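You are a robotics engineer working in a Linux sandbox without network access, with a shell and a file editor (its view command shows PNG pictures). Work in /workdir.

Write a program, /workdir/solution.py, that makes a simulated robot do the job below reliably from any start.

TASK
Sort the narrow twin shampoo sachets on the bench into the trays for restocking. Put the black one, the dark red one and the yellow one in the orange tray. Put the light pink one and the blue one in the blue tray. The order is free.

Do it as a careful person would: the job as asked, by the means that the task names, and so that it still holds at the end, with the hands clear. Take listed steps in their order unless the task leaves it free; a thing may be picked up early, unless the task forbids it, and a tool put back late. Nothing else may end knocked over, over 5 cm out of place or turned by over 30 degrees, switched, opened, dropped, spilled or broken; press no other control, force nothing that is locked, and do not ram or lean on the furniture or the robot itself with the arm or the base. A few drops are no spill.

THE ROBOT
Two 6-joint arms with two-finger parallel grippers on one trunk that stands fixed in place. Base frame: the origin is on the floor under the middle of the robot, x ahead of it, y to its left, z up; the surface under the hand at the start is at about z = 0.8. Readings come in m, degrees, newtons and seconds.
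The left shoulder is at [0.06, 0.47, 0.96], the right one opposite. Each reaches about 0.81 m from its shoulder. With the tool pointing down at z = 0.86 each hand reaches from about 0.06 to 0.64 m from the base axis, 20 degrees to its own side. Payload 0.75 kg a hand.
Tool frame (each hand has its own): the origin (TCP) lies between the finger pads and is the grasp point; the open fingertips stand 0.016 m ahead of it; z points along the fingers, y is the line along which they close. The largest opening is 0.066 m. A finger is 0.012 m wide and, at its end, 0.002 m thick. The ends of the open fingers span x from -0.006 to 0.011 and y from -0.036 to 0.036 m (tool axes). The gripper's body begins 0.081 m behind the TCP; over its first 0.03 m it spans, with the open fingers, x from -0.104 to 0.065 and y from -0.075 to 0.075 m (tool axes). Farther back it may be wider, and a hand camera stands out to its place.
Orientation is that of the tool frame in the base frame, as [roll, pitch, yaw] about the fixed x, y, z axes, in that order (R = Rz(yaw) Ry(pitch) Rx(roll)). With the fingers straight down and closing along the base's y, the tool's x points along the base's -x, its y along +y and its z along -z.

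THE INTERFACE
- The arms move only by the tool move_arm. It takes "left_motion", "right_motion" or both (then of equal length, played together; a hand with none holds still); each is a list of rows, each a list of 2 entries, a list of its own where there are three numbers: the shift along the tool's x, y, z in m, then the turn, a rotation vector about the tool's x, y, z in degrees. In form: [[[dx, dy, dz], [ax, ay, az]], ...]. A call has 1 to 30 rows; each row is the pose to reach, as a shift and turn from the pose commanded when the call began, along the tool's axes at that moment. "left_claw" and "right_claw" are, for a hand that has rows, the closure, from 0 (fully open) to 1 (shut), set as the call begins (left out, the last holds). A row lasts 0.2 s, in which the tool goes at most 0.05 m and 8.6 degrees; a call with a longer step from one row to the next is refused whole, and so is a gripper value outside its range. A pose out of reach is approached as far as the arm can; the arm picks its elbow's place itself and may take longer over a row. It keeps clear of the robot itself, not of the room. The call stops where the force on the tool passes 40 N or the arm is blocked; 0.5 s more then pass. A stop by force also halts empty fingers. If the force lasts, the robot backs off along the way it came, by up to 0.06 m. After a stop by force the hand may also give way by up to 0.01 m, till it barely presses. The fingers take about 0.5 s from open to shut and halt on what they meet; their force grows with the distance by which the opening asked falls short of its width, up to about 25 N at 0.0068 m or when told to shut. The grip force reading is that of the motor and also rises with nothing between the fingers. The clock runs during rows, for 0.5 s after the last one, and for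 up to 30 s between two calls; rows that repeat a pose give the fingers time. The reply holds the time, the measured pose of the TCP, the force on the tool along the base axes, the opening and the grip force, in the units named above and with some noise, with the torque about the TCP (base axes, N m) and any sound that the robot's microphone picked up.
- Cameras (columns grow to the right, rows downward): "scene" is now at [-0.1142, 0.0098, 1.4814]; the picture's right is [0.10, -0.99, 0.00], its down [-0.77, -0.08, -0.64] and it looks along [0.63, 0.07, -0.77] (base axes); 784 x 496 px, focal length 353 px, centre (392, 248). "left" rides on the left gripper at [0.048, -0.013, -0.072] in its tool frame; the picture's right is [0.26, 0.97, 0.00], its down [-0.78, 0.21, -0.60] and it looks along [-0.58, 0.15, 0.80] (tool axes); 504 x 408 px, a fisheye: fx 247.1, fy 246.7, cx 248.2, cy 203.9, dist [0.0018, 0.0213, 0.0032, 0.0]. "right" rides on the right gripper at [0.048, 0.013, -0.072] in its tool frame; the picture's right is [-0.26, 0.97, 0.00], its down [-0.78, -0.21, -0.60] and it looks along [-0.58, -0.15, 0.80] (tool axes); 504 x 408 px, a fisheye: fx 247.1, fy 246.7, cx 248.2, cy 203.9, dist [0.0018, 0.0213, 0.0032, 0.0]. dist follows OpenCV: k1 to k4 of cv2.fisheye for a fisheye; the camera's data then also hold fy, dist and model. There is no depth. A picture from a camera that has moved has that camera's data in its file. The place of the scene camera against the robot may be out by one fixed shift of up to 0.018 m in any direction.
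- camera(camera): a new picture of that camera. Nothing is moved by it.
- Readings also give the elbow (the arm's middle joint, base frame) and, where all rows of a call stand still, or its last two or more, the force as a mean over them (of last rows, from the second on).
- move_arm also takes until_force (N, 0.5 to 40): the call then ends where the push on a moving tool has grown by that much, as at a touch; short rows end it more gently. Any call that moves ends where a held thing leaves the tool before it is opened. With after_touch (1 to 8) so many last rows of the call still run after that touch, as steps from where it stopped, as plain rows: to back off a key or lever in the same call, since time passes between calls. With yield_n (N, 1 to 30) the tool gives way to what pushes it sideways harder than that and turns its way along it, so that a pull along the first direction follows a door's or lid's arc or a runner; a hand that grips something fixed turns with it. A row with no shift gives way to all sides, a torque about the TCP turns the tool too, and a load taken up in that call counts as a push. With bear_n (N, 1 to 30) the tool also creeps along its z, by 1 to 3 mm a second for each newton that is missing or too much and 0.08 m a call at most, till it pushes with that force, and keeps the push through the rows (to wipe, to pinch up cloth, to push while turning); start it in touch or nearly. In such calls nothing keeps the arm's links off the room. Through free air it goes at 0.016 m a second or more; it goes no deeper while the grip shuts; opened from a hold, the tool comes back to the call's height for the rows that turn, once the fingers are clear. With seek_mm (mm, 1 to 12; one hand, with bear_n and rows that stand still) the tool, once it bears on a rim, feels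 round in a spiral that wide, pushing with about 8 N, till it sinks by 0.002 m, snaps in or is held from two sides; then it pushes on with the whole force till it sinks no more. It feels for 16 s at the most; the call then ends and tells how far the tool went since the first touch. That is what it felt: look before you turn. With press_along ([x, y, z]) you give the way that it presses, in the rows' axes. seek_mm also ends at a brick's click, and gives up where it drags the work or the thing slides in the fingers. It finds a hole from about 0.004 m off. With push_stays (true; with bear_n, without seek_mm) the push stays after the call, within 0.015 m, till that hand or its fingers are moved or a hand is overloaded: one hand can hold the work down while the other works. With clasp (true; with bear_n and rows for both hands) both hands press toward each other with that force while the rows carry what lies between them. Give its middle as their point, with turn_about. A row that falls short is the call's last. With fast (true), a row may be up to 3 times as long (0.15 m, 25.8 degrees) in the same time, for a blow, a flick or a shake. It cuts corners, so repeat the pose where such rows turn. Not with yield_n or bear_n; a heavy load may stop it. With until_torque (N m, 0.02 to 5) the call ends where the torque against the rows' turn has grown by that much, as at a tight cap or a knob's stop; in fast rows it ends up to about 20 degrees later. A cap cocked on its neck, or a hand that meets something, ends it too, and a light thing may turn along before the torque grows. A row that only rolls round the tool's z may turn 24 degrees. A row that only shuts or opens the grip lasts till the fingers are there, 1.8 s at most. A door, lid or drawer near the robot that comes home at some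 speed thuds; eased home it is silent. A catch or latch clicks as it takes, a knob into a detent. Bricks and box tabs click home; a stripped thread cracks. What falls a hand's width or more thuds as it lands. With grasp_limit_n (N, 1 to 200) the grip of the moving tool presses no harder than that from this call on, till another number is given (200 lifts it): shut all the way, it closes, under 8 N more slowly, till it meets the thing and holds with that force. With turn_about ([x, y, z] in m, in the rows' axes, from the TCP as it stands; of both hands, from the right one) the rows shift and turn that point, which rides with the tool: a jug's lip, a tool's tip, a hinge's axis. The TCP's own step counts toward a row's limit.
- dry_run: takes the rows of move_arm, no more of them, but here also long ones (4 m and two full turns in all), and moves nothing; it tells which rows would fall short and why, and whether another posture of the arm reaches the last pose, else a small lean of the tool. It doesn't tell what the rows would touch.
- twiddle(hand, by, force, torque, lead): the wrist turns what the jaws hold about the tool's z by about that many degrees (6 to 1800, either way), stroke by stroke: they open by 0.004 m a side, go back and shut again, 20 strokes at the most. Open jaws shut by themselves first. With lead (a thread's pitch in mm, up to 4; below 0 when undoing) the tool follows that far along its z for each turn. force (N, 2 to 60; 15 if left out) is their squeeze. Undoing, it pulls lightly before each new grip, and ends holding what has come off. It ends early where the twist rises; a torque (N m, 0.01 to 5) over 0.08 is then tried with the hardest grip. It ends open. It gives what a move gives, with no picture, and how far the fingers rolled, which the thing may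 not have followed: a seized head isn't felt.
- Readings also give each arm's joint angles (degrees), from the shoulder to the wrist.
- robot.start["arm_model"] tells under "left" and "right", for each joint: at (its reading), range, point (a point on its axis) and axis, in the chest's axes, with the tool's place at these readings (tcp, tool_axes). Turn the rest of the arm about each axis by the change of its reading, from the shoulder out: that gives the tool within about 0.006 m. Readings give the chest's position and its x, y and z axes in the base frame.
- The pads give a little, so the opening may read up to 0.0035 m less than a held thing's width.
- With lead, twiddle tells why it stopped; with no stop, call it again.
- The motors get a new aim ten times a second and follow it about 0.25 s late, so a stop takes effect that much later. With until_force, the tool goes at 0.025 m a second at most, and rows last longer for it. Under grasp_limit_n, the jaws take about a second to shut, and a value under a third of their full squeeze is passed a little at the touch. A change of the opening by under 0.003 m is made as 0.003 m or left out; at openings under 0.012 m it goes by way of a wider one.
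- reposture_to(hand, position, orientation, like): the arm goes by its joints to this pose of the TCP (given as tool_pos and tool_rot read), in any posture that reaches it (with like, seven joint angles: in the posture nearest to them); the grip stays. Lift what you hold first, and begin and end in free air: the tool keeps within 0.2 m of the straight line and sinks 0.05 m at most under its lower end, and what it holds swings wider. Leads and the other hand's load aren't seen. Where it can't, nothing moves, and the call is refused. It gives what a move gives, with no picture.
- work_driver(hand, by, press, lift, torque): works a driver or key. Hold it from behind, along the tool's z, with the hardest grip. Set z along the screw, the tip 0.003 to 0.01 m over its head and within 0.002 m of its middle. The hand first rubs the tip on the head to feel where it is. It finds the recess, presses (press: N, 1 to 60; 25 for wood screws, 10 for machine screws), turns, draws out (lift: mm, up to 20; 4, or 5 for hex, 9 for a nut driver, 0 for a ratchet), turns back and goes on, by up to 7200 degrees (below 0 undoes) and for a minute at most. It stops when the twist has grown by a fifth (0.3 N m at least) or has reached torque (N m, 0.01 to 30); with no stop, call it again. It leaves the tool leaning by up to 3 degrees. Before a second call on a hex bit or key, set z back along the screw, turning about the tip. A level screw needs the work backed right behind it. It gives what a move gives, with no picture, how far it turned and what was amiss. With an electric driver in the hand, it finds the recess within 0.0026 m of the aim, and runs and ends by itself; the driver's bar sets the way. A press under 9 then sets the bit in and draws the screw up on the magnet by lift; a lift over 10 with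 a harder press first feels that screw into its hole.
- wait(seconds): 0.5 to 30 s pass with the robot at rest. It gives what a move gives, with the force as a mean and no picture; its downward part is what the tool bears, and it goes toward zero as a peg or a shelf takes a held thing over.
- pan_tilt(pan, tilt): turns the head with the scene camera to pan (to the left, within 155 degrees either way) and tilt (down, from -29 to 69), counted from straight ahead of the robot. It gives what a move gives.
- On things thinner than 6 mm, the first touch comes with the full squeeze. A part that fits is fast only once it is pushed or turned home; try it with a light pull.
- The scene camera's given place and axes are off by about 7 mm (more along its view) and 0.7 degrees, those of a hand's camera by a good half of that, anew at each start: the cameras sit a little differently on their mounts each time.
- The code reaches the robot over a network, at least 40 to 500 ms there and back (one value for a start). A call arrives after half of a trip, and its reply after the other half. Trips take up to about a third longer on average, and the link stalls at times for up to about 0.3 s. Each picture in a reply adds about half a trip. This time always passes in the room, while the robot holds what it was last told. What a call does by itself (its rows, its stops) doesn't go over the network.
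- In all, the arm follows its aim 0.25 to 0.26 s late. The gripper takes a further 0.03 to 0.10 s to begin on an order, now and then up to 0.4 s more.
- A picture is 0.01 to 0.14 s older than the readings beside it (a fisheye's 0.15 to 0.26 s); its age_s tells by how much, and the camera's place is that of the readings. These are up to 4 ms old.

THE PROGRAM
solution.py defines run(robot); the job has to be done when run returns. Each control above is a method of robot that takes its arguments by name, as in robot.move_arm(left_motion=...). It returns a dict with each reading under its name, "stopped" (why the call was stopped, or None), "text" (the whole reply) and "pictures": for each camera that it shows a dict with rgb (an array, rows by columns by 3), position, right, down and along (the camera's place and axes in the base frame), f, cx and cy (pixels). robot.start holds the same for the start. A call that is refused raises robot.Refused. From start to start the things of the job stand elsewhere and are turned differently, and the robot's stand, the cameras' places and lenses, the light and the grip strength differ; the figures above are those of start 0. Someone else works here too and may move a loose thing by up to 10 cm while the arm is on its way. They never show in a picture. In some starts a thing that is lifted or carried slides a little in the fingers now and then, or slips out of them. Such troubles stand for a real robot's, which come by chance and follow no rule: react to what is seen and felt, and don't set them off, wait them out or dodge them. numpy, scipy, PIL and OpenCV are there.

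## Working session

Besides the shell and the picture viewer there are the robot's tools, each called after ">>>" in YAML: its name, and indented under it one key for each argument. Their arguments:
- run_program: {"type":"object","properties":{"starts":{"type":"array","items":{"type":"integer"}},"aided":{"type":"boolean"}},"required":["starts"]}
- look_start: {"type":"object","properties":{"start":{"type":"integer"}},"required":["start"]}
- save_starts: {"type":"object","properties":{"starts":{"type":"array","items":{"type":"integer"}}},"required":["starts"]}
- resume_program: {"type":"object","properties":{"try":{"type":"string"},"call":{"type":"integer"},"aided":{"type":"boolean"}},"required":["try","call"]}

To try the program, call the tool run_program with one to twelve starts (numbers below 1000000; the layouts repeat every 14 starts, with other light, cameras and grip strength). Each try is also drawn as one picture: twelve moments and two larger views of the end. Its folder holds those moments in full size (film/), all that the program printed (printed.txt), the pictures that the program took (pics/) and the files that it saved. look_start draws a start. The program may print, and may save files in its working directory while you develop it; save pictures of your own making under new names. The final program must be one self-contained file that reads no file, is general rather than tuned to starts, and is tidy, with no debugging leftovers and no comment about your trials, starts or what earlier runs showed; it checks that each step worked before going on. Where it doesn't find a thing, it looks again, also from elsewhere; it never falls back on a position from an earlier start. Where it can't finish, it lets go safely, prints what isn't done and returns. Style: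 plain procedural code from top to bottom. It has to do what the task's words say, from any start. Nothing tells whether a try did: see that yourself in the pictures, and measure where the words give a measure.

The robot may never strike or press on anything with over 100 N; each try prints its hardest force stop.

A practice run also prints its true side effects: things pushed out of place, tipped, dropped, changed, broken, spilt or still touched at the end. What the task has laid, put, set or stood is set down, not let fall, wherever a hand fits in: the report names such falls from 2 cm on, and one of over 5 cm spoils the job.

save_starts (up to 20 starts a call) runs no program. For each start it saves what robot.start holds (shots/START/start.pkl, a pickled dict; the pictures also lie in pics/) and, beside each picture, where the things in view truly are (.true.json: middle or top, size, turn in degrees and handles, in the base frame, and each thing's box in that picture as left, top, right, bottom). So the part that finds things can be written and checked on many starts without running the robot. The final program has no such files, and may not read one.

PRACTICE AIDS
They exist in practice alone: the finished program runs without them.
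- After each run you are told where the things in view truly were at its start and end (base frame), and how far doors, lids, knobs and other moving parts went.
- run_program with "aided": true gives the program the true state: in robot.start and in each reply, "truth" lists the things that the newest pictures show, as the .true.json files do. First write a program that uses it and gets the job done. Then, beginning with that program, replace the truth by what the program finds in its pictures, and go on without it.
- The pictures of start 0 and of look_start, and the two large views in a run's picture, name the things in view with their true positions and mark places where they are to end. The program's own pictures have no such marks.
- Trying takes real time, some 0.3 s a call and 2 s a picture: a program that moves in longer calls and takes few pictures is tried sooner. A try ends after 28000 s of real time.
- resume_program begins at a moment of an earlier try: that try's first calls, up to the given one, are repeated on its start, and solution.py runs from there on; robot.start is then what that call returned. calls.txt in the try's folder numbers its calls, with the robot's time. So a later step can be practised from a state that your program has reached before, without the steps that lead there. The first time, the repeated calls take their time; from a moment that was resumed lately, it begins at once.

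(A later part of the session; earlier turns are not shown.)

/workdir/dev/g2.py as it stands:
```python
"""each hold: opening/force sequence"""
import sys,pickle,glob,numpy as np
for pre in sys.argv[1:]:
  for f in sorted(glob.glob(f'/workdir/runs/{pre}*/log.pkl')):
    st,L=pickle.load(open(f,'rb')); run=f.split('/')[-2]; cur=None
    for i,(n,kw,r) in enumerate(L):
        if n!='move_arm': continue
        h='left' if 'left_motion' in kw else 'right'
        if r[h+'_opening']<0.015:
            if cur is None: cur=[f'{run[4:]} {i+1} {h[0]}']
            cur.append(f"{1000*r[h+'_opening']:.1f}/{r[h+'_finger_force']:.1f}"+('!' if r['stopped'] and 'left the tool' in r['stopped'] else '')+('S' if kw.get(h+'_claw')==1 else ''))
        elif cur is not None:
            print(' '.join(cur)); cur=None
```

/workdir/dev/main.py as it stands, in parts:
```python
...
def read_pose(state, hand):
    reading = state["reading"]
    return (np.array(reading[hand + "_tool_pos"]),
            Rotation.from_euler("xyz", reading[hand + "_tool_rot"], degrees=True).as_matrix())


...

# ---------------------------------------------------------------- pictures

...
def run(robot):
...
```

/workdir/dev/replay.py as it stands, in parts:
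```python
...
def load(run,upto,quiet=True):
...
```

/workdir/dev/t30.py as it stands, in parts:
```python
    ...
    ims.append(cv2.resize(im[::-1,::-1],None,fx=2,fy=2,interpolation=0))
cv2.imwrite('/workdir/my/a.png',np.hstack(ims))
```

>>> run_program:
  starts: [30,32,34,35,36,39,41,31]
  aided: true

```text
start 30: the program ran to its end; ended at 331 s after 195 calls; force stops 0; side effects: none; picture: runs/020_start30/film.png
truly, at the start (base frame, m): shampoo twin sachet middle [0.309, -0.113, 0.808], turned 135.0 degrees; softener tray middle [0.661, -0.132, 0.83], turned 171.0 degrees; shampoo twin sachet middle [0.378, 0.204, 0.809], turned -42.0 degrees; orange powder tray middle [0.604, 0.111, 0.83], turned 90.0 degrees; shampoo twin sachet middle [0.433, -0.256, 0.808], turned 56.0 degrees; shampoo twin sachet middle [0.45, -0.111, 0.809], turned 3.0 degrees; shampoo twin sachet middle [0.555, 0.411, 0.808], turned 68.0 degrees; left bench drawer middle [0.457, 0.213, 0.664], slid to 0.0 (shut 0.0, open 0.33)
truly, at the end (base frame, m): shampoo twin sachet middle [0.658, -0.146, 0.809]; softener tray middle [0.661, -0.132, 0.83], turned 171.0 degrees; shampoo twin sachet middle [0.624, 0.11, 0.809]; orange powder tray middle [0.604, 0.111, 0.83], turned 90.0 degrees; shampoo twin sachet middle [0.67, -0.112, 0.81]; shampoo twin sachet middle [0.633, 0.12, 0.817]; shampoo twin sachet middle [0.58, 0.115, 0.81]
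truly, parts that move: left bench drawer slides from 0 (shut) to 330 (open) mm: 0 at the start, 0 to 0 on the way, 0 at the end; middle bench drawer slides from 0 (shut) to 330 (open) mm: -0 at the start, -0 to -0 on the way, -0 at the end; kitchen scale tare button slides from 0 (shut) to 2 (open) mm: -0 at the start, -0 to -0 on the way, -0 at the end; spray bottle trigger turns from 0 (shut) to 20 (open) degrees: -0 at the start, -0 to -0 on the way, -0 at the end

('dark red', 'left', None) 79.7
    tilt [-1.   0.5  1.3 -0.   0.4 -0.4] 0.97
  dark red: at the touch z 0.8159, off 0.0027 -0.0007, tilt [-0.8 -2.7] 
    pinch 0.0054 [-0.0006  0.0009 -0.0005] 0.0052 1.4
  tray [6.00400e-01 1.16000e-01 2.69369e+02]
  close [6.009000e-01 1.160000e-01 2.656592e+02]
  release 8.2 [0.6247 0.1156 0.8428] [ 0.0004 -0.0008  0.0019] [ 21. -13.] 5.1
  in tray {'yellow': 0.59, 'dark red': 0.54, 'black': 0.0, 'blue': 0.0, 'light pink': 0.09, 'back': 0.03}
survey 0 {'orange tray': [0.613, 0.097, 269.041], 'blue tray': [0.664, -0.147, 169.748], 'black': [0.452, -0.121, 92.659], 'blue': [0.31, -0.125, 43.346], 'light pink': [0.427, -0.263, 145.111]} {}
('blue', 'right', None) 140.8
    tilt [-1.7  1.   4.3 -0.   0.1  0.4] 0.97
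  blue: at the touch z 0.8145, off 0.0031 0.0016, tilt [-0.1  2. ] 
    pinch 0.0039 [ 0.     -0.0002 -0.0001] 0.0067 2.1
  tray [ 6.623000e-01 -1.260000e-01  1.728127e+02]
  close [ 6.612000e-01 -1.292000e-01  1.722292e+02]
  release 25.8 [ 0.6421 -0.15    0.8566] [ 0.0001 -0.0023 -0.0009] [22. 12.] 16.5
  in tray {'yellow': 0.0, 'dark red': 0.0, 'black': 0.03, 'blue': 0.68, 'light pink': 0.0, 'back': 0.08}
survey 0 {'orange tray': [0.613, 0.096, 269.356], 'blue tray': [0.664, -0.147, 169.683], 'black': [0.452, -0.121, 92.687], 'light pink': [0.427, -0.263, 145.195]} {}
('light pink', 'right', None) 205.0
    tilt [-0.1 -0.4  1.3  0.1  0.2  0.4] 0.96
  light pink: at the touch z 0.8162, off 0.0028 0.0047, tilt [-0.4  1.7] 
    pinch 0.0046 [-0.0021 -0.0014 -0.0002] 0.0063 3.0
  tray [ 6.612000e-01 -1.272000e-01  1.727621e+02]
  close [ 6.61000e-01 -1.28800e-01  1.71623e+02]
  release 12.5 [ 0.646  -0.1028  0.8429] [ 0.0005 -0.0004  0.0014] [28. 17.] 4.0
  in tray {'yellow': 0.0, 'dark red': 0.12, 'black': 0.05, 'blue': 0.56, 'light pink': 0.68, 'back': 0.12}
survey 0 {'orange tray': [0.613, 0.097, 269.094], 'blue tray': [0.664, -0.147, 169.722], 'black': [0.452, -0.121, 92.795]} {}
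('black', 'left', None) 269.9
    tilt [ 1.8 -1.4  4.2  0.  -0.3 -0. ] 0.88
  black: at the touch z 0.8126, off 0.0027 0.0018, tilt [ 1.5 -2. ] UNSEEN
    pinch 0.0053 [0.     0.0002 0.0001] 0.0056 0.2
  tray [ 0.6049  0.1167 90.0192]
  close None
  release 8.9 [0.6281 0.1169 0.8484] [-0.0001 -0.0004  0.0022] [ 23. -15.] 6.9
  in tray {'yellow': 0.6, 'dark red': 0.48, 'black': 0.1, 'blue': 0.0, 'light pink': 0.0, 'back': 0.19}
survey 0 {'orange tray': [0.613, 0.096, 269.092], 'blue tray': [0.664, -0.147, 169.771]} {}
real 585 cpu 49

start 32: the program ran to its end; ended at 310 s after 202 calls; force stops 2, the hardest at 40 N; side effects: none; picture: runs/020_start32/film.png
truly, at the start (base frame, m): shampoo twin sachet middle [0.437, -0.152, 0.808], turned 174.0 degrees; softener tray middle [0.656, -0.197, 0.83], turned 48.0 degrees; shampoo twin sachet middle [0.388, 0.229, 0.809], turned 16.0 degrees; orange powder tray middle [0.587, 0.044, 0.83], turned -161.0 degrees; shampoo twin sachet middle [0.31, -0.249, 0.808], turned 47.0 degrees; shampoo twin sachet middle [0.267, -0.034, 0.809], turned 101.0 degrees; shampoo twin sachet middle [0.513, 0.249, 0.808], turned -98.0 degrees
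truly, at the end (base frame, m): shampoo twin sachet middle [0.674, -0.209, 0.809]; softener tray middle [0.656, -0.197, 0.83], turned 48.0 degrees; shampoo twin sachet middle [0.586, 0.019, 0.817]; orange powder tray middle [0.586, 0.044, 0.83], turned -161.0 degrees; shampoo twin sachet middle [0.58, 0.002, 0.818]; shampoo twin sachet middle [0.602, 0.035, 0.814]; kitchen scale tare button middle [0.514, -0.49, 0.819], slid to -0.0 (shut 0.0, open 0.002)
truly, parts that move: kitchen scale tare button slides from 0 (shut) to 2 (open) mm: -0 at the start, -0 to -0 on the way, -0 at the end; spray bottle trigger turns from 0 (shut) to 20 (open) degrees: -0 at the start, -0 to -0 on the way, -0 at the end; left bench drawer slides from 0 (shut) to 330 (open) mm: 0 at the start, 0 to 0 on the way, 0 at the end; middle bench drawer slides from 0 (shut) to 330 (open) mm: -0 at the start, -0 to -0 on the way, -0 at the end
018 -0.0014 -0.0007] [24. 10.] 17.1
   STOP 76 stopped in row 4 (right hand): the force on the tool passed its limit at 40 N (the readings are from after the stop); the commanded pose is now the measured one
  in tray {'yellow': 0.0, 'dark red': 0.0, 'black': 0.16, 'blue': 0.53, 'light pink': 0.0, 'back': 0.79}
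survey 0 {'orange tray': [0.601, 0.033, 18.181], 'blue tray': [0.665, -0.209, 226.778], 'yellow': [0.526, 0.241, 172.884], 'dark red': [0.403, 0.222, 104.444], 'black': [0.269, -0.042, 11.066]} {}
('yellow', 'left', None) 126.6
    tilt [-3.9 -4.9  7.2 -0.1  0.2 -1. ] 0.97
  yellow: at the touch z 0.8163, off 0.0036 -0.0008, tilt [-1.4 -6.1] 
   STOP 98 stopped in row 1 (left hand): the held thing left the tool; the commanded pose is now the measured one
    pinch 0.005 [0.0001 0.0003 0.0003] 0.006 1.9
  tray [ 0.579   0.0284 16.4448]
  close [ 0.5779  0.0322 16.9918]
  release 24.6 [0.5647 0.0529 0.857 ] [0.0003 0.0005 0.0018] [ 16. -13.] 19.5
  in tray {'yellow': 0.73, 'dark red': 0.0, 'black': 0.0, 'blue': 0.0, 'light pink': 0.0, 'back': 0.0}
survey 0 {'orange tray': [0.601, 0.033, 18.437], 'blue tray': [0.664, -0.209, 226.75], 'dark red': [0.403, 0.222, 104.548], 'black': [0.268, -0.043, 11.275]} {}
('black', 'left', None) 182.3
    tilt [-0.1 -0.3  5.5  0.3  0.1 -0.7] 0.95
  black: at the touch z 0.8164, off 0.0105 -0.0022, tilt [-1.1 -6.3] 
   STOP 137 stopped in row 1 (left hand): the held thing left the tool; the commanded pose is now the measured one
    pinch 0.0038 [ 0.0013  0.0009 -0.0003] 0.006 2.1
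  tray [ 0.5808  0.0272 16.3184]
  close [ 0.5794  0.0284 14.2176]
  release 12.3 [0.5658 0.0009 0.844 ] [0.0016 0.0019 0.0004] [ 23. -21.] 4.9
  in tray {'yellow': 0.67, 'dark red': 0.06, 'black': 0.41, 'blue': 0.0, 'light pink': 0.0, 'back': 0.44}
survey 0 {'orange tray': [0.599, 0.032, 17.933], 'blue tray': [0.664, -0.209, 226.882], 'dark red': [0.403, 0.222, 104.73]} {}
('dark red', 'left', None) 251.7
    tilt [ 0.9  0.4  0.9 -0.3  0.6 -0.8] 0.97
  dark red: at the touch z 0.8160, off 0.0029 0.0012, tilt [-0.7 -5.5] 
    pinch 0.0053 [ 0.     -0.0001  0.0014] 0.0063 2.4
  tray [5.832000e-01 2.630000e-02 1.949829e+02]
  close [ 0.5821  0.03   16.2839]
  release 11.7 [0.5719 0.004  0.8493] [-0.0007 -0.0005 -0.0043] [ 25. -23.] 17.8
  in tray {'yellow': 0.17, 'dark red': 0.58, 'black': 0.06, 'blue': 0.0, 'light pink': 0.0, 'back': 0.15}
survey 0 {'orange tray': [0.6, 0.034, 17.734], 'blue tray': [0.665, -0.209, 226.872]} {}
real 660 cpu 49

start 34: the program ran to its end; ended at 419 s after 209 calls; force stops 0; side effects: none; picture: runs/020_start34/film.png
truly, at the start (base frame, m): shampoo twin sachet middle [0.289, -0.119, 0.808], turned 53.0 degrees; softener tray middle [0.66, -0.076, 0.83], turned 14.0 degrees; shampoo twin sachet middle [0.286, 0.233, 0.809], turned -152.0 degrees; orange powder tray middle [0.618, 0.123, 0.83], turned 176.0 degrees; shampoo twin sachet middle [0.393, -0.307, 0.808], turned 63.0 degrees; shampoo twin sachet middle [0.411, 0.105, 0.809], turned 22.0 degrees; shampoo twin sachet middle [0.465, 0.357, 0.808], turned 103.0 degrees
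truly, at the end (base frame, m): shampoo twin sachet middle [0.655, -0.058, 0.81]; softener tray middle [0.66, -0.076, 0.83], turned 14.0 degrees; shampoo twin sachet middle [0.624, 0.088, 0.81]; orange powder tray middle [0.62, 0.128, 0.83], turned 176.0 degrees; shampoo twin sachet middle [0.64, -0.096, 0.808]; shampoo twin sachet middle [0.615, 0.1, 0.821]; shampoo twin sachet middle [0.616, 0.157, 0.81]; kitchen scale tare button middle [0.514, -0.39, 0.819], slid to -0.0 (shut 0.0, open 0.002)
truly, parts that move: kitchen scale tare button slides from 0 (shut) to 2 (open) mm: -0 at the start, -0 to -0 on the way, -0 at the end; right bench drawer slides from 0 (shut) to 330 (open) mm: 0 at the start, 0 to 0 on the way, 0 at the end; spray bottle trigger turns from 0 (shut) to 20 (open) degrees: -0 at the start, -0 to -0 on the way, -0 at the end
12.116], 'blue': [0.292, -0.104, 143.25], 'light pink': [0.395, -0.297, 152.947]} {}
('black', 'left', None) 147.2
    tilt [ 0.1 -0.1  1.6 -0.1  0.1 -0.6] 0.96
  black: at the touch z 0.8149, off 0.0037 0.0013, tilt [ 2.1 -3. ] 
    pinch 0.0044 [-0.0014 -0.0008  0.0004] 0.0063 0.4
  tray [6.168000e-01 1.267000e-01 1.765183e+02]
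  close [6.113000e-01 1.216000e-01 1.758977e+02]
  release 6.9 [0.6139 0.0962 0.8464] [-0.0005 -0.0006  0.0029] [ 23. -15.] 18.3
  in tray {'yellow': 0.76, 'dark red': 0.47, 'black': 0.08, 'blue': 0.0, 'light pink': 0.0, 'back': 0.07}
survey 0 {'orange tray': [0.642, 0.141, 174.133], 'blue tray': [0.682, -0.067, 13.798], 'blue': [0.293, -0.104, 143.217], 'light pink': [0.395, -0.297, 152.948]} {}
('light pink', 'right', None) 214.1
    tilt [ 1.4 -1.4  0.1 -0.1  0.1 -0.4] 0.97
  light pink: at the touch z 0.8163, off 0.0038 0.0032, tilt [ 0.5 -1.9] 
    pinch 0.0045 [-0.0018  0.      0.0001] 0.0065 2.1
  tray [ 6.665000e-01 -8.010000e-02  1.929111e+02]
  close [ 6.623000e-01 -7.880000e-02  1.936582e+02]
  release 21.8 [ 0.651  -0.0949  0.8339] [-0.0071 -0.0051 -0.0015] [31. 13.] 15.9
  in tray {'yellow': 0.0, 'dark red': 0.0, 'black': 0.0, 'blue': 0.07, 'light pink': 0.65, 'back': 0.0}
survey 0 {'orange tray': [0.642, 0.141, 174.212], 'blue tray': [0.682, -0.067, 13.691], 'blue': [0.293, -0.104, 143.216]} {}
('blue', 'right', None) 291.1
    tilt [-0.1 -1.4  1.4 -0.2 -0.2 -0.1] 0.97
  blue: at the touch z 0.8171, off 0.0011 0.0009, tilt [-0.7 -2.4] 
   STOP 172 stopped in row 1 (right hand): the held thing left the tool; the commanded pose is now the measured one
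    pinch 0.0048 [-0.0012 -0.0013  0.0001] 0.0063 2.1
  tray [ 0.6642 -0.0836 14.5383]
  close [ 0.6635 -0.0806 13.2604]
  release 15.4 [ 0.6372 -0.0651  0.8457] [-0.0022  0.0002  0.0013] [30. 21.] 18.9
  in tray {'yellow': 0.0, 'dark red': 0.08, 'black': 0.01, 'blue': 0.36, 'light pink': 0.4, 'back': 0.19}
survey 0 {'orange tray': [0.642, 0.141, 174.154], 'blue tray': [0.682, -0.067, 13.821]} {}
survey 25 {'orange tray': [0.635, 0.14, 174.555], 'blue tray': [0.673, -0.067, 13.575]} {}
survey -25 {'orange tray': [0.649, 0.141, 175.008], 'blue tray': [0.688, -0.068, 193.697]} {}
survey left {'orange tray': [0.627, 0.137, 177.432], 'blue tray': [0.688, -0.068, 193.697]} {}
survey right {'orange tray': [0.627, 0.137, 177.432], 'blue tray': [0.654, -0.082, 15.298]} {}
The black sachet was laid in the orange tray and is nowhere else, but it shows poorly there.
real 764 cpu 70

start 35: the program ran to its end; ended at 313 s after 222 calls; force stops 0; side effects: none; picture: runs/020_start35/film.png
truly, at the start (base frame, m): shampoo twin sachet middle [0.418, -0.375, 0.808], turned -164.0 degrees; softener tray middle [0.596, -0.349, 0.83], turned -7.0 degrees; shampoo twin sachet middle [0.351, 0.157, 0.809], turned -7.0 degrees; orange powder tray middle [0.561, -0.107, 0.83], turned 165.0 degrees; shampoo twin sachet middle [0.294, -0.345, 0.808], turned -102.0 degrees; shampoo twin sachet middle [0.251, -0.087, 0.809], turned -147.0 degrees; shampoo twin sachet middle [0.554, 0.139, 0.808], turned 58.0 degrees; kitchen scale middle [0.6, -0.535, 0.809], turned -90.0 degrees
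truly, at the end (base frame, m): shampoo twin sachet middle [0.601, -0.329, 0.809]; softener tray middle [0.596, -0.349, 0.83], turned -7.0 degrees; shampoo twin sachet middle [0.541, -0.139, 0.822]; orange powder tray middle [0.561, -0.108, 0.83], turned 165.0 degrees; shampoo twin sachet middle [0.603, -0.377, 0.809]; shampoo twin sachet middle [0.526, -0.13, 0.817]; shampoo twin sachet middle [0.539, -0.139, 0.815]
truly, parts that move: kitchen scale tare button slides from 0 (shut) to 2 (open) mm: -0 at the start, -0 to -0 on the way, -0 at the end; spray bottle trigger turns from 0 (shut) to 20 (open) degrees: -0 at the start, -0 to -0 on the way, -0 at the end
ack': 0.49}
survey 0 {'orange tray': [0.575, -0.101, 165.064], 'blue tray': [0.611, -0.346, 172.883], 'yellow': [0.562, 0.148, 150.036], 'dark red': [0.359, 0.162, 83.316], 'blue': [0.426, -0.366, 107.047]} {}
('blue', 'right', None) 112.0
    tilt [-0.2 -1.1 -4.1  0.3  0.   0.5] 0.92
  blue: at the touch z 0.8172, off 0.0022 -0.0000, tilt [-4.2  2.3] 
    pinch 0.0054 [-0.003  -0.0003  0.0001] 0.0059 0.4
  tray [  0.5957  -0.3458 173.7948]
  close [  0.5953  -0.3461 172.3779]
  release 2.3 [ 0.6008 -0.3198  0.8379] [-0.0003 -0.0016  0.0002] [1. 6.] 19.4
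  in tray {'yellow': 0.0, 'dark red': 0.03, 'black': 0.03, 'blue': 0.58, 'light pink': 0.76, 'back': 0.2}
survey 0 {'orange tray': [0.575, -0.101, 165.061], 'blue tray': [0.611, -0.345, 172.597], 'yellow': [0.562, 0.149, 150.153], 'dark red': [0.359, 0.162, 83.076]} {}
('dark red', 'right', None) 160.7
  dark red: at the touch z 0.8215, off 0.0014 -0.0008, tilt [-4.2  2.3] 
    pinch 0.0048 [-0.0019  0.0016 -0.0001] 0.0061 0.0
  tray [ 5.565000e-01 -1.002000e-01  1.645467e+02]
  close [ 5.915000e-01 -1.084000e-01  1.649426e+02]
  release 5.3 [ 0.5635 -0.0739  0.8399] [-0.0008 -0.0009 -0.001 ] [10.  8.] 2.8
  in tray {'yellow': 0.0, 'dark red': 0.9, 'black': 0.4, 'blue': 0.0, 'light pink': 0.0, 'back': 0.5}
survey 0 {'orange tray': [0.574, -0.101, 165.057], 'blue tray': [0.611, -0.346, 172.86], 'yellow': [0.562, 0.148, 150.03]} {}
('yellow', 'left', array([ 3.30000000e-01, -3.00000000e-02, -6.16172898e+01])) 216.9
    tilt [-1.1 -0.9  2.1 -0.2 -0.1  0. ] 0.97
  yellow: at the touch z 0.8172, off 0.0129 -0.0003, tilt [-0.4 -1.3] 
   STOP 170 stopped in row 1 (left hand): the held thing left the tool; the commanded pose is now the measured one
    pinch 0.0042 [0.0003 0.     0.0004] 0.0061 1.4
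survey 0 {'orange tray': [0.575, -0.102, 165.027], 'blue tray': [0.611, -0.345, 172.647], 'yellow': [0.328, -0.006, 136.715]} {}
('yellow', 'right', None) 260.5
    tilt [-0.6  0.7  1.7 -0.1  0.1  0.4] 0.97
  yellow: at the touch z 0.8171, off 0.0009 0.0037, tilt [-3.8  3.2] 
    pinch 0.0046 [-0.0006 -0.0014 -0.0002] 0.0052 0.2
  tray [ 5.571000e-01 -9.750000e-02  1.651637e+02]
  close [ 5.878000e-01 -1.058000e-01  1.642843e+02]
  release 5.6 [ 0.5629 -0.0727  0.8452] [ 0.001  -0.0006 -0.0018] [11.  9.] 7.1
  in tray {'yellow': 0.24, 'dark red': 0.21, 'black': 0.06, 'blue': 0.0, 'light pink': 0.0, 'back': 0.06}
survey 0 {'orange tray': [0.574, -0.102, 165.226], 'blue tray': [0.611, -0.345, 172.613]} {}
real 709 cpu 49

start 36: the program ran to its end; ended at 286 s after 196 calls; force stops 0; side effects: none; picture: runs/020_start36/film.png
truly, at the start (base frame, m): shampoo twin sachet middle [0.395, -0.091, 0.808], turned 90.0 degrees; softener tray middle [0.627, -0.177, 0.83], turned -177.0 degrees; shampoo twin sachet middle [0.288, 0.203, 0.809], turned -90.0 degrees; orange powder tray middle [0.591, 0.058, 0.83], turned -83.0 degrees; shampoo twin sachet middle [0.33, -0.21, 0.808], turned -62.0 degrees; shampoo twin sachet middle [0.351, 0.008, 0.809], turned -101.0 degrees; shampoo twin sachet middle [0.527, 0.389, 0.808], turned -171.0 degrees; middle bench drawer middle [0.407, -0.28, 0.664], slid to -0.0 (shut 0.0, open 0.33); kitchen scale tare button middle [0.514, -0.44, 0.819], slid to -0.0 (shut 0.0, open 0.002); kitchen scale middle [0.6, -0.385, 0.809], turned -90.0 degrees; left bench drawer middle [0.407, 0.213, 0.664], slid to 0.0 (shut 0.0, open 0.33)
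truly, at the end (base frame, m): shampoo twin sachet middle [0.617, -0.203, 0.809]; softener tray middle [0.627, -0.177, 0.83], turned -177.0 degrees; shampoo twin sachet middle [0.557, 0.056, 0.809]; orange powder tray middle [0.59, 0.058, 0.83], turned -83.0 degrees; shampoo twin sachet middle [0.62, -0.173, 0.818]; shampoo twin sachet middle [0.626, 0.063, 0.809]; shampoo twin sachet middle [0.628, 0.055, 0.815]; kitchen scale tare button middle [0.514, -0.44, 0.819], slid to -0.0 (shut 0.0, open 0.002)
truly, parts that move: middle bench drawer slides from 0 (shut) to 330 (open) mm: -0 at the start, -0 to -0 on the way, -0 at the end; kitchen scale tare button slides from 0 (shut) to 2 (open) mm: -0 at the start, -0 to -0 on the way, -0 at the end; left bench drawer slides from 0 (shut) to 330 (open) mm: 0 at the start, 0 to 0 on the way, 0 at the end; spray bottle trigger turns from 0 (shut) to 20 (open) degrees: -0 at the start, -0 to -0 on the way, -0 at the end
05, 27.072]} {}
('light pink', 'right', None) 62.6
    tilt [ 0.2  0.   1.1 -0.1 -0.2 -0.4] 0.97
  light pink: at the touch z 0.8179, off 0.0042 -0.0016, tilt [ 0.7 -3. ] 
    pinch 0.0047 [-0.0001 -0.0002  0.    ] 0.0064 1.2
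  tray [ 0.6276 -0.1822  2.4805]
  close [  0.6277  -0.1831 181.483 ]
  release 5.3 [ 0.627  -0.157   0.8401] [0.0001 0.0003 0.0007] [18. 10.] 16.9
  in tray {'yellow': 0.0, 'dark red': 0.02, 'black': 0.01, 'blue': 0.0, 'light pink': 0.69, 'back': 0.65}
survey 0 {'orange tray': [0.613, 0.069, 97.024], 'blue tray': [0.649, -0.173, 182.46], 'yellow': [0.546, 0.406, 100.811], 'dark red': [0.295, 0.218, 0.116], 'black': [0.357, 0.019, 170.157]} {}
('dark red', 'left', None) 118.4
    tilt [-3.6  0.7  5.5  0.1  0.4 -0.4] 0.98
  dark red: at the touch z 0.8159, off 0.0065 -0.0050, tilt [-2.8 -2.4] 
    pinch 0.0047 [-0.0012  0.0023  0.0005] 0.0064 0.8
  tray [5.891000e-01 5.170000e-02 2.769822e+02]
  close [5.88000e-01 5.56000e-02 9.79612e+01]
  release 20.6 [0.5647 0.0609 0.8507] [-0.002   0.001   0.0032] [ 13. -11.] 16.7
  in tray {'yellow': 0.0, 'dark red': 0.68, 'black': 0.0, 'blue': 0.0, 'light pink': 0.0, 'back': 0.01}
survey 0 {'orange tray': [0.611, 0.069, 97.303], 'blue tray': [0.649, -0.173, 182.407], 'yellow': [0.546, 0.406, 100.816], 'black': [0.357, 0.018, 169.858]} {}
('black', 'left', None) 179.0
    tilt [-0.2  0.6  3.1  0.2  0.2 -0.4] 0.96
  black: at the touch z 0.8148, off 0.0024 -0.0020, tilt [-3.4 -2.2] 
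    pinch 0.005 [0.0008 0.0013 0.    ] 0.0019 14.4
  tray [5.86800e-01 5.35000e-02 9.77022e+01]
  close [5.8580e-01 3.9300e-02 9.7132e+01]
  release 8.2 [0.6075 0.0579 0.8428] [-0.0001  0.0005 -0.0006] [ 22. -17.] 18.3
  in tray {'yellow': 0.0, 'dark red': 0.77, 'black': 0.18, 'blue': 0.0, 'light pink': 0.0, 'back': 0.38}
survey 0 {'orange tray': [0.612, 0.069, 97.166], 'blue tray': [0.649, -0.173, 182.499], 'yellow': [0.546, 0.406, 100.743]} {}
('yellow', 'left', None) 233.9
    tilt [ 0.4 -0.3  0.3 -0.2  0.1 -0.3] 0.99
  yellow: at the touch z 0.8173, off 0.0018 0.0040, tilt [-3.  -2.4] 
    pinch 0.0054 [-0.0011 -0.0001 -0.0004] 0.0058 1.2
  tray [5.87100e-01 5.15000e-02 9.76234e+01]
  close [5.87300e-01 3.59000e-02 9.70297e+01]
  release 8.4 [0.6086 0.0567 0.8479] [-0.0014  0.0005 -0.0015] [ 23. -17.] 19.7
  in tray {'yellow': 0.63, 'dark red': 0.67, 'black': 0.03, 'blue': 0.0, 'light pink': 0.0, 'back': 0.11}
survey 0 {'orange tray': [0.612, 0.069, 97.196], 'blue tray': [0.649, -0.173, 182.474]} {}
real 522 cpu 47

start 39: the program ran to its end; ended at 335 s after 206 calls; force stops 0; side effects: none; picture: runs/020_start39/film.png
truly, at the start (base frame, m): shampoo twin sachet middle [0.443, -0.01, 0.808], turned -116.0 degrees; softener tray middle [0.615, -0.065, 0.83], turned -96.0 degrees; shampoo twin sachet middle [0.336, 0.286, 0.809], turned 57.0 degrees; orange powder tray middle [0.571, 0.158, 0.83], turned -7.0 degrees; shampoo twin sachet middle [0.373, -0.148, 0.808], turned -134.0 degrees; shampoo twin sachet middle [0.291, 0.113, 0.809], turned -162.0 degrees; shampoo twin sachet middle [0.537, 0.438, 0.808], turned -59.0 degrees; kitchen scale tare button middle [0.514, -0.34, 0.819], slid to -0.0 (shut 0.0, open 0.002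)
truly, at the end (base frame, m): shampoo twin sachet middle [0.616, -0.064, 0.814]; softener tray middle [0.615, -0.065, 0.83], turned -96.0 degrees; shampoo twin sachet middle [0.58, 0.14, 0.816]; orange powder tray middle [0.571, 0.158, 0.83], turned -7.0 degrees; shampoo twin sachet middle [0.595, -0.07, 0.81]; shampoo twin sachet middle [0.569, 0.132, 0.81]; shampoo twin sachet middle [0.558, 0.186, 0.81]; kitchen scale tare button middle [0.514, -0.34, 0.819], slid to -0.0 (shut 0.0, open 0.002)
truly, parts that move: kitchen scale tare button slides from 0 (shut) to 2 (open) mm: -0 at the start, -0 to -0 on the way, -0 at the end; spray bottle trigger turns from 0 (shut) to 20 (open) degrees: -0 at the start, -0 to -0 on the way, -0 at the end
left', None) 91.1
    tilt [-0.5 -0.   0.1 -0.1 -0.   0.3] 0.96
  black: at the touch z 0.8172, off 0.0053 0.0024, tilt [-1.1  2.5] 
    pinch 0.0054 [-0.0019  0.0013  0.0002] 0.0057 1.9
  tray [5.680000e-01 1.641000e-01 1.784386e+02]
  close [5.676000e-01 1.576000e-01 1.763893e+02]
  release 2.9 [0.571  0.1304 0.838 ] [-0.0031  0.0003  0.0005] [ 7. -4.] 7.1
  in tray {'yellow': 0.8, 'dark red': 0.06, 'black': 0.35, 'blue': 0.0, 'light pink': 0.0, 'back': 0.41}
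survey 0 {'orange tray': [0.569, 0.153, 172.628], 'blue tray': [0.61, -0.071, 82.433], 'dark red': [0.311, 0.217, 145.134], 'blue': [0.433, -0.011, 154.379], 'light pink': [0.362, -0.148, 136.221]} {}
('dark red', 'left', None) 149.2
    tilt [-0.9  0.   1.5  0.6  0.   0.7] 0.98
  dark red: at the touch z 0.8170, off 0.0028 0.0020, tilt [-1.7  1.9] 
    pinch 0.0064 [-0.0011  0.0008  0.0002] 0.0059 0.2
  tray [ 0.5672  0.1625 -1.9623]
  close [5.669000e-01 1.575000e-01 1.766223e+02]
  release 2.7 [0.5677 0.1302 0.8428] [-0.0015  0.0001  0.0013] [ 6. -4.] 19.6
  in tray {'yellow': 0.77, 'dark red': 0.79, 'black': 0.14, 'blue': 0.0, 'light pink': 0.0, 'back': 0.12}
survey 0 {'orange tray': [0.569, 0.153, 172.734], 'blue tray': [0.61, -0.071, 82.264], 'blue': [0.433, -0.011, 154.45], 'light pink': [0.362, -0.148, 136.065]} {}
('light pink', 'right', None) 207.8
    tilt [-2.3  0.1  3.4 -0.3  0.1  0.4] 0.96
  light pink: at the touch z 0.8160, off 0.0025 0.0059, tilt [-1.5  1.7] 
    pinch 0.0048 [-0.0014 -0.0019  0.0001] 0.0057 2.7
  tray [ 6.07600e-01 -6.26000e-02  8.78807e+01]
  close [ 6.13600e-01 -6.57000e-02  9.09721e+01]
  release 23.9 [ 0.5901 -0.0702  0.8568] [-0.007 -0.004 -0.   ] [17. 13.] 6.1
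  in tray {'yellow': 0.0, 'dark red': 0.0, 'black': 0.11, 'blue': 0.01, 'light pink': 0.0, 'back': 0.88}
survey 0 {'orange tray': [0.569, 0.153, 172.612], 'blue tray': [0.61, -0.071, 82.396], 'blue': [0.433, -0.011, 154.387]} {}
('blue', 'right', None) 273.0
    tilt [ 0.4  1.7  4.  -0.4 -0.   0.3] 0.95
  blue: at the touch z 0.8199, off 0.0008 0.0032, tilt [0.1 2.4] 
    pinch 0.0045 [ 0.0008  0.0004 -0.0005] 0.0062 0.0
  tray [ 6.07300e-01 -5.93000e-02  8.79955e+01]
  close [ 6.16500e-01 -5.97000e-02  8.71075e+01]
  release 13.0 [ 0.6349 -0.0714  0.844 ] [-0.0055 -0.0045 -0.0001] [27. 19.] 17.3
  in tray {'yellow': 0.0, 'dark red': 0.0, 'black': 0.29, 'blue': 0.0, 'light pink': 0.0, 'back': 1.32}
survey 0 {'orange tray': [0.569, 0.153, 172.521], 'blue tray': [0.61, -0.071, 82.471]} {}
real 613 cpu 58

start 41: the program ran to its end; ended at 366 s after 221 calls; force stops 1, the hardest at 40 N; side effects: none; picture: runs/020_start41/film.png
truly, at the start (base frame, m): shampoo twin sachet middle [0.39, -0.101, 0.808], turned -87.0 degrees; softener tray middle [0.594, -0.107, 0.83], turned 162.0 degrees; shampoo twin sachet middle [0.261, 0.225, 0.809], turned -6.0 degrees; orange powder tray middle [0.667, 0.218, 0.83], turned -163.0 degrees; shampoo twin sachet middle [0.247, -0.192, 0.808], turned 152.0 degrees; shampoo twin sachet middle [0.371, 0.047, 0.809], turned 74.0 degrees; shampoo twin sachet middle [0.543, 0.417, 0.808], turned 67.0 degrees
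truly, at the end (base frame, m): shampoo twin sachet middle [0.602, -0.117, 0.809]; softener tray middle [0.594, -0.107, 0.83], turned 162.0 degrees; shampoo twin sachet middle [0.721, 0.234, 0.816]; orange powder tray middle [0.667, 0.218, 0.83], turned -163.0 degrees; shampoo twin sachet middle [0.603, -0.083, 0.82]; shampoo twin sachet middle [0.716, 0.247, 0.813]; shampoo twin sachet middle [0.705, 0.24, 0.815]; kitchen scale tare button middle [0.514, -0.39, 0.819], slid to -0.0 (shut 0.0, open 0.002)
truly, parts that move: kitchen scale tare button slides from 0 (shut) to 2 (open) mm: -0 at the start, -0 to -0 on the way, -0 at the end; spray bottle trigger turns from 0 (shut) to 20 (open) degrees: -0 at the start, -0 to -0 on the way, -0 at the end; middle bench drawer slides from 0 (shut) to 330 (open) mm: -0 at the start, -0 to -0 on the way, -0 at the end
 'blue': [0.402, -0.091, 3.116], 'light pink': [0.265, -0.186, 66.021]} {}
('dark red', 'left', None) 145.6
    tilt [-0.1 -0.1 -0.9  0.   0.   0.2] 0.96
  dark red: at the touch z 0.8160, off -0.0005 0.0042, tilt [1.9 0.3] 
    pinch 0.007 [-0.0018  0.002  -0.0003] 0.0063 3.1
  tray [ 0.6645  0.2242 20.2608]
  close [ 0.6668  0.2179 20.8129]
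  release 8.0 [0.6711 0.1937 0.8476] [-0.0042  0.0008  0.    ] [ 25. -11.] 17.5
  in tray {'yellow': 0.27, 'dark red': 0.34, 'black': 0.01, 'blue': 0.0, 'light pink': 0.1, 'back': 0.1}
survey 0 {'orange tray': [0.685, 0.227, 16.838], 'blue tray': [0.613, -0.096, 162.753], 'blue': [0.402, -0.091, 3.063], 'light pink': [0.265, -0.186, 65.675]} {}
('blue', 'right', None) 211.8
    tilt [ 0.9 -0.5 -0.  -0.1 -0.1  0. ] 0.96
  blue: at the touch z 0.8170, off 0.0036 0.0032, tilt [ 0.2 -1. ] 
   STOP 149 stopped in row 1 (right hand): the held thing left the tool; the commanded pose is now the measured one
    pinch 0.0048 [-0.0015 -0.0012  0.0004] 0.0061 2.9
  tray [ 5.941000e-01 -1.051000e-01  1.645371e+02]
  close [ 5.934000e-01 -1.079000e-01  1.641337e+02]
  release 16.4 [ 0.574  -0.1253  0.8446] [ 0.      0.0005 -0.0007] [10.  7.] 19.9
  in tray {'yellow': 0.0, 'dark red': 0.0, 'black': 0.01, 'blue': 0.69, 'light pink': 0.0, 'back': 0.02}
survey 0 {'orange tray': [0.686, 0.228, 16.788], 'blue tray': [0.613, -0.096, 162.786], 'light pink': [0.265, -0.183, 62.78]} {}
('light pink', 'right', None) 270.5
    tilt [-0.1  0.3 -0.7  0.1 -0.1 -0.1] 0.96
  light pink: at the touch z 0.8165, off 0.0051 0.0004, tilt [ 0.5 -0.8] 
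    pinch 0.0064 [-0.0013 -0.0009  0.0004] 0.0065 2.5
  tray [ 5.939000e-01 -1.058000e-01  1.642231e+02]
  close [ 5.930000e-01 -1.087000e-01  1.643719e+02]
  release 8.1 [ 0.6013 -0.0862  0.8427] [ 0.0012 -0.0011  0.0004] [21. 15.] 16.3
  in tray {'yellow': 0.0, 'dark red': 0.04, 'black': 0.02, 'blue': 0.45, 'light pink': 0.55, 'back': 0.09}
survey 0 {'orange tray': [0.686, 0.229, 16.743], 'blue tray': [0.613, -0.096, 162.861]} {}
survey 25 {'orange tray': [0.681, 0.234, 16.672], 'blue tray': [0.608, -0.09, 162.856]} {}
survey -25 {'orange tray': [0.685, 0.222, 16.651], 'blue tray': [0.614, -0.103, 162.805]} {}
survey left {'orange tray': [0.664, 0.235, 19.238], 'blue tray': [0.614, -0.103, 162.805]} {}
survey right {'orange tray': [0.664, 0.235, 19.238], 'blue tray': [0.591, -0.102, 164.452]} {}
The black sachet was laid in the orange tray and is nowhere else, but it shows poorly there.
real 4373 cpu 68

start 31: the program ran to its end; ended at 295 s after 201 calls; force stops 0; side effects: none; picture: runs/020_start31/film.png
truly, at the start (base frame, m): shampoo twin sachet middle [0.303, -0.004, 0.808], turned -144.0 degrees; softener tray middle [0.53, -0.037, 0.83], turned -170.0 degrees; shampoo twin sachet middle [0.28, 0.165, 0.809], turned 146.0 degrees; orange powder tray middle [0.654, 0.173, 0.83], turned 15.0 degrees; shampoo twin sachet middle [0.369, -0.213, 0.808], turned -154.0 degrees; shampoo twin sachet middle [0.491, 0.137, 0.809], turned 0.0 degrees; shampoo twin sachet middle [0.471, 0.511, 0.808], turned 72.0 degrees; kitchen scale tare button middle [0.514, -0.34, 0.819], slid to -0.0 (shut 0.0, open 0.002); kitchen scale middle [0.6, -0.285, 0.809], turned -90.0 degrees
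truly, at the end (base frame, m): shampoo twin sachet middle [0.525, -0.059, 0.81]; softener tray middle [0.53, -0.037, 0.83], turned -170.0 degrees; shampoo twin sachet middle [0.663, 0.141, 0.808]; orange powder tray middle [0.653, 0.174, 0.83], turned 15.0 degrees; shampoo twin sachet middle [0.532, -0.004, 0.808]; shampoo twin sachet middle [0.663, 0.141, 0.815]; shampoo twin sachet middle [0.638, 0.193, 0.81]
truly, parts that move: kitchen scale tare button slides from 0 (shut) to 2 (open) mm: -0 at the start, -0 to -0 on the way, -0 at the end
ed', 'left', None) 63.0
    tilt [-0.2  0.3  3.5  0.1  0.2 -0.4] 0.96
  dark red: at the touch z 0.8160, off 0.0025 -0.0017, tilt [ 0.3 -1.4] 
   STOP 56 stopped in row 1 (left hand): the held thing left the tool; the commanded pose is now the measured one
    pinch 0.0056 [-0.0008  0.0014 -0.0001] 0.0062 2.2
  tray [ 0.6487  0.1751 16.1419]
  close [ 0.6494  0.1723 15.7809]
  release 8.1 [0.6547 0.1488 0.8427] [0.0003 0.0011 0.0035] [ 24. -13.] 17.7
  in tray {'yellow': 0.78, 'dark red': 0.81, 'black': 0.0, 'blue': 0.0, 'light pink': 0.0, 'back': 0.0}
survey 0 {'orange tray': [0.646, 0.188, 14.894], 'blue tray': [0.521, -0.02, 9.707], 'black': [0.482, 0.151, 90.468], 'blue': [0.297, 0.014, 125.711], 'light pink': [0.359, -0.19, 116.773]} {}
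('blue', 'right', None) 118.0
    tilt [ 0.7  1.7  0.9 -0.3  0.   0.3] 0.81
  blue: at the touch z 0.8145, off 0.0037 -0.0014, tilt [1.9 0.2] 
    pinch 0.0042 [-0.0006 -0.0007  0.    ] 0.0057 0.0
  tray [ 0.5311 -0.0435  7.4457]
  close [ 0.5288 -0.0392  7.5558]
  release 13.2 [ 0.5192 -0.0619  0.8389] [ 0.0008 -0.001   0.0029] [8. 7.] 19.0
  in tray {'yellow': 0.0, 'dark red': 0.0, 'black': 0.0, 'blue': 0.52, 'light pink': 0.0, 'back': 0.08}
survey 0 {'orange tray': [0.646, 0.188, 15.037], 'blue tray': [0.521, -0.02, 9.774], 'black': [0.483, 0.151, 90.519], 'light pink': [0.359, -0.19, 116.852]} {}
('light pink', 'right', None) 181.4
    tilt [-1.2  0.2  5.4  0.   0.1  0.2] 0.93
  light pink: at the touch z 0.8156, off 0.0027 0.0004, tilt [1.2 1.2] 
    pinch 0.0058 [-0.0008 -0.0019 -0.0002] 0.0055 2.5
  tray [ 0.5271 -0.0432  6.846 ]
  close [ 0.5263 -0.0368  7.6919]
  release 6.2 [ 0.5226 -0.0117  0.841 ] [-0.0015 -0.0018  0.0027] [15. 14.] 6.3
  in tray {'yellow': 0.0, 'dark red': 0.11, 'black': 0.0, 'blue': 0.49, 'light pink': 0.51, 'back': 0.12}
survey 0 {'orange tray': [0.646, 0.188, 15.022], 'blue tray': [0.521, -0.02, 9.763], 'black': [0.482, 0.151, 90.253]} {}
('black', 'left', None) 235.6
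    tilt [ 0.9 -0.2  0.4  0.1 -0.2  0.2] 0.82
  black: at the touch z 0.8164, off -0.0308 -0.0059, tilt [ 1.2 -1. ] 
    pinch 0.0058 [ 0.      0.0001 -0.0008] 0.0063 0.8
  tray [ 0.6528  0.1746 15.3068]
  close [ 0.653   0.1737 15.9222]
  release 7.2 [0.6267 0.1409 0.8469] [-0.0002  0.0004 -0.0001] [ 20. -12.] 16.7
  in tray {'yellow': 0.78, 'dark red': 0.25, 'black': 0.25, 'blue': 0.0, 'light pink': 0.0, 'back': 0.31}
survey 0 {'orange tray': [0.646, 0.188, 14.978], 'blue tray': [0.521, -0.02, 9.732]} {}
real 527 cpu 47
```

```bash
cd /workdir/dev; cat > ends.py <<'E'
"""ends.py prefix : last in-tray hand pictures of each run"""
import sys,pickle,glob,numpy as np,cv2
ims=[]
for pre in sys.argv[1:]:
  for f in sorted(glob.glob(f'/workdir/runs/{pre}*/log.pkl')):
    st,L=pickle.load(open(f,'rb')); run=f.split('/')[-2]
    last={}; r0=st; rel=None
    for i,(n,kw,r) in enumerate(L):
        if n=='move_arm':
            for h in('left','right'):
                if abs(kw.get(h+'_claw',0)-0.485)<0.01: rel=(h,'B' if False else round(r[h+'_tool_pos'][1],1))
        if n=='camera' and rel and kw['camera']==rel[0]:
            last[len(last)]=(i+1,r['pictures'][rel[0]]['rgb']); rel=None
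    row=[]
    for k in range(5):
        if k in last:
            im=np.ascontiguousarray(last[k][1][20:290,90:400]); cv2.putText(im,f'{run[9:]}:{last[k][0]}',(5,20),0,0.7,(255,255,0),2)
        else: im=np.zeros((270,310,3),np.uint8)
        row.append(cv2.resize(im,None,fx=.8,fy=.8,interpolation=cv2.INTER_AREA))
    ims.append(np.hstack(row))
cv2.imwrite('/workdir/my/a.png',np.vstack(ims)[...,::-1])
E
python ends.py 020_start32 020_start41 020_start35 020_start39 020_start34; python g2.py 020 | cut -c1-140
```

```text
start30 23 l 6.3/1.1 1.9/17.2S 1.9/16.6 1.9/16.7 1.9/16.5 1.9/16.8 1.9/16.6 1.9/16.6 1.9/16.3 1.9/16.5
start30 59 l 5.2/1.4 1.9/7.4S 1.9/8.1 1.9/6.9 1.9/6.4 1.9/5.8 1.9/6.2 1.5/5.2 1.5/5.1
start30 96 r 6.7/2.1 1.9/16.1S 1.9/16.4 1.9/16.1 1.9/16.5 1.9/16.8 1.9/16.1 1.9/16.1 1.9/16.8 1.9/16.5
start30 135 r 6.3/3.0 1.9/16.8S 1.9/16.5 2.6/3.7 2.6/3.3 2.6/3.7 2.6/2.8 2.6/2.8 2.6/3.1 3.0/4.0
start30 173 l 5.6/0.2 1.9/6.4S 1.9/6.7 1.9/7.1 1.9/7.0 1.9/6.6 1.9/6.3 1.9/7.0 1.9/6.9
start31 20 l 5.6/1.4 2.1/6.4S 2.2/4.1 2.2/4.2 2.1/3.6 2.0/4.0 2.0/3.8 2.2/4.9 2.0/3.9
start31 56 l 6.2/1.8! 6.2/2.2 2.0/17.5S 2.0/18.0 2.0/17.7 2.0/17.8 2.0/18.0 2.0/18.0 2.0/18.1 2.0/18.1 2.0/17.7
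start31 102 r 5.7/0.0 1.5/17.8S 1.5/18.0 1.5/18.6 1.5/19.3 1.5/18.7 1.5/18.5 1.0/16.8 1.4/18.3 1.5/19.0
start31 139 r 5.5/2.5 2.0/6.3S 2.0/6.6 2.0/6.6 2.0/6.5 2.0/6.0 2.0/7.0 2.0/6.5 2.0/6.6 2.0/6.3
start31 179 l 6.3/0.8 2.0/16.5S 2.0/16.4 2.0/16.6 2.0/16.2 1.8/15.9 1.8/16.1 1.8/16.0 2.0/16.7
start32 22 r 6.3/1.1 2.0/18.3S 2.0/18.1 2.0/17.8 2.0/17.5 2.0/17.9 2.0/18.1 2.0/18.0 2.0/17.6
start32 59 r 6.3/0.0 2.0/16.9S 2.0/17.3 2.0/17.5 2.0/17.1 2.0/17.9 2.0/17.0 2.0/17.1 2.0/17.9 2.0/17.5 2.0/17.3 2.0/17.1
start32 98 l 6.0/2.7! 6.0/1.9 2.0/19.2S 2.0/18.8 2.0/19.1 2.0/19.0 2.0/18.7 2.0/19.4 2.0/18.8 2.0/19.0 2.0/19.5
start32 137 l 6.0/2.7! 6.0/2.1 2.0/6.5S 2.0/7.7 2.0/7.0 2.0/7.0 2.0/4.4 1.8/4.5 1.8/5.0 1.8/4.7 1.8/4.9
start32 176 l 6.3/2.4 2.0/17.9S 2.0/18.1 2.0/18.1 2.0/17.9 2.0/17.6 2.0/17.6 2.0/17.5 2.0/18.1 2.0/17.6 2.0/18.1 2.0/18.2 2.0/17.8
start34 24 l 6.0/0.3 2.0/19.3S 2.0/19.4 2.0/18.9 2.0/18.8 2.0/19.0 2.0/19.0 1.8/18.7 1.8/18.1
start34 60 l 5.5/1.2 1.8/7.5S 1.8/6.5 1.5/6.5 1.8/6.3 1.8/6.8 1.5/6.6 1.5/5.9 1.5/5.8 1.5/6.0 1.5/5.4
start34 98 l 6.3/0.4 2.0/18.4S 2.0/18.4 1.8/18.1 1.8/18.3 2.0/18.5 2.0/18.8 1.8/18.2 2.0/17.8 2.0/18.3
start34 136 r 6.5/2.1 2.0/15.5S 2.0/15.7 2.0/15.4 2.0/15.9 2.0/15.9 2.0/15.9 2.0/15.6 2.0/15.9
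start34 172 r 6.3/2.8! 6.3/2.1 2.0/18.5S 2.0/18.9 2.0/18.7 2.0/18.4 2.0/18.6 2.0/19.0 2.0/18.1 2.0/18.5 2.0/18.7 2.0/18.9
start35 22 r 5.2/0.7 2.0/7.8S 2.0/7.9 2.0/7.8 2.0/7.1 1.6/6.7 1.8/7.4 2.0/7.1
start35 59 r 5.4/2.1 2.2/7.3S 2.3/3.4 2.3/2.9 2.3/2.4 2.3/2.8 2.3/2.8 2.3/2.7 2.3/3.1
start35 95 r 5.9/0.4 1.8/20.3S 1.6/20.1 1.6/19.3 1.8/19.7 1.8/19.7 1.8/20.0 1.6/20.1 1.6/19.4
start35 132 r 6.1/0.0 2.0/19.1S 2.0/18.7 2.0/18.4 2.0/18.1 2.9/10.7 2.2/2.4 3.1/5.9 2.3/3.8 2.3/3.7 2.3/2.8
start35 170 l 6.1/0.7! 6.1/1.4 2.0/18.3S 2.0/18.3 2.0/17.9 2.0/17.7 2.0/18.6 2.0/18.7 2.0/17.9
start35 199 r 5.2/0.2 2.0/6.8S 2.0/7.4 2.0/6.8 2.0/7.3 2.0/7.4 2.0/6.9 2.0/6.4 2.0/6.5 2.0/7.1
start36 20 r 6.1/3.2 1.9/18.3S 1.9/17.8 1.9/18.4 1.9/17.9 1.9/18.2 1.9/18.2 1.9/18.8 1.9/18.1
start36 56 r 6.4/1.2 1.9/17.1S 1.9/17.8 1.9/17.4 1.9/17.0 1.9/17.4 1.9/17.2 1.9/17.1 1.9/16.7 1.9/17.0 1.9/16.9
start36 98 l 6.4/0.8 1.9/17.4S 1.9/17.4 1.9/16.7 1.9/17.0 1.9/17.3 1.9/17.0 1.9/16.7 1.9/16.9 1.9/16.7
start36 135 l 1.9/14.4 1.9/19.2S 1.9/19.2 1.9/18.6 1.9/19.0 1.9/18.8 1.9/19.1 1.9/18.8 1.9/19.1 1.6/18.2 1.6/18.3
start36 173 l 5.8/1.2 1.9/20.4S 1.9/19.1 1.9/19.7 1.9/19.8 1.9/19.8 1.9/19.9 1.9/18.9 1.9/20.1 1.9/19.7
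start39 30 l 6.5/1.3 1.9/16.5S 1.9/16.6 1.9/16.6 1.9/16.8 1.9/16.7 1.9/16.3 1.9/16.4 1.9/16.2 1.9/16.7 1.9/16.2
start39 67 l 5.7/1.9 1.9/6.7S 1.9/6.9 1.9/7.2 1.9/6.9 1.9/7.0 1.9/6.7 1.9/7.0 1.9/7.1 1.9/7.1
start39 105 l 5.9/0.2 1.9/19.3S 1.9/19.5 1.9/19.7 1.9/19.6 1.9/19.6 1.9/19.5 1.9/19.9 1.9/19.9 1.9/19.6
start39 146 r 5.7/2.7 2.4/6.5S 2.4/6.9 2.4/6.1 1.9/5.4 1.9/5.6 2.2/5.8 2.4/6.6 1.9/6.1
start39 182 r 6.2/0.0 1.9/17.9S 1.9/17.3 1.9/18.0 1.9/17.7 1.9/17.2 1.9/17.3 1.9/17.4 1.9/18.0 1.9/17.9 1.9/17.3
start41 29 l 6.3/1.9 1.9/18.5S 1.9/17.5 1.9/17.9 1.9/18.0 1.9/18.0 1.7/18.0 1.5/16.9 1.5/17.0 1.5/16.9 1.5/16.3 1.5/16.8 1.5/17.6
start41 69 l 6.5/0.4 1.9/17.3S 1.9/16.6 1.9/17.1 1.9/17.0 1.9/16.8 1.9/17.4 1.9/17.1 1.9/17.0 1.7/16.4 1.9/16.6
start41 111 l 6.3/3.1 1.9/17.7S 1.9/17.6 1.9/18.0 1.9/17.4 1.9/17.5 1.9/17.3 1.9/17.3 1.9/18.0 1.9/17.6 1.9/17.3 1.9/17.5
start41 149 r 6.1/3.0! 6.1/2.9 2.1/20.1S 1.9/19.8 1.9/19.1 1.9/19.4 1.9/19.4 1.9/19.5 1.9/19.2 1.9/19.3 1.9/19.9
start41 188 r 6.5/2.5 1.9/16.8S 2.1/16.6 1.9/16.3 1.9/16.4 1.9/16.6 1.9/16.4 1.9/15.8 1.9/16.7 1.9/16.3
```

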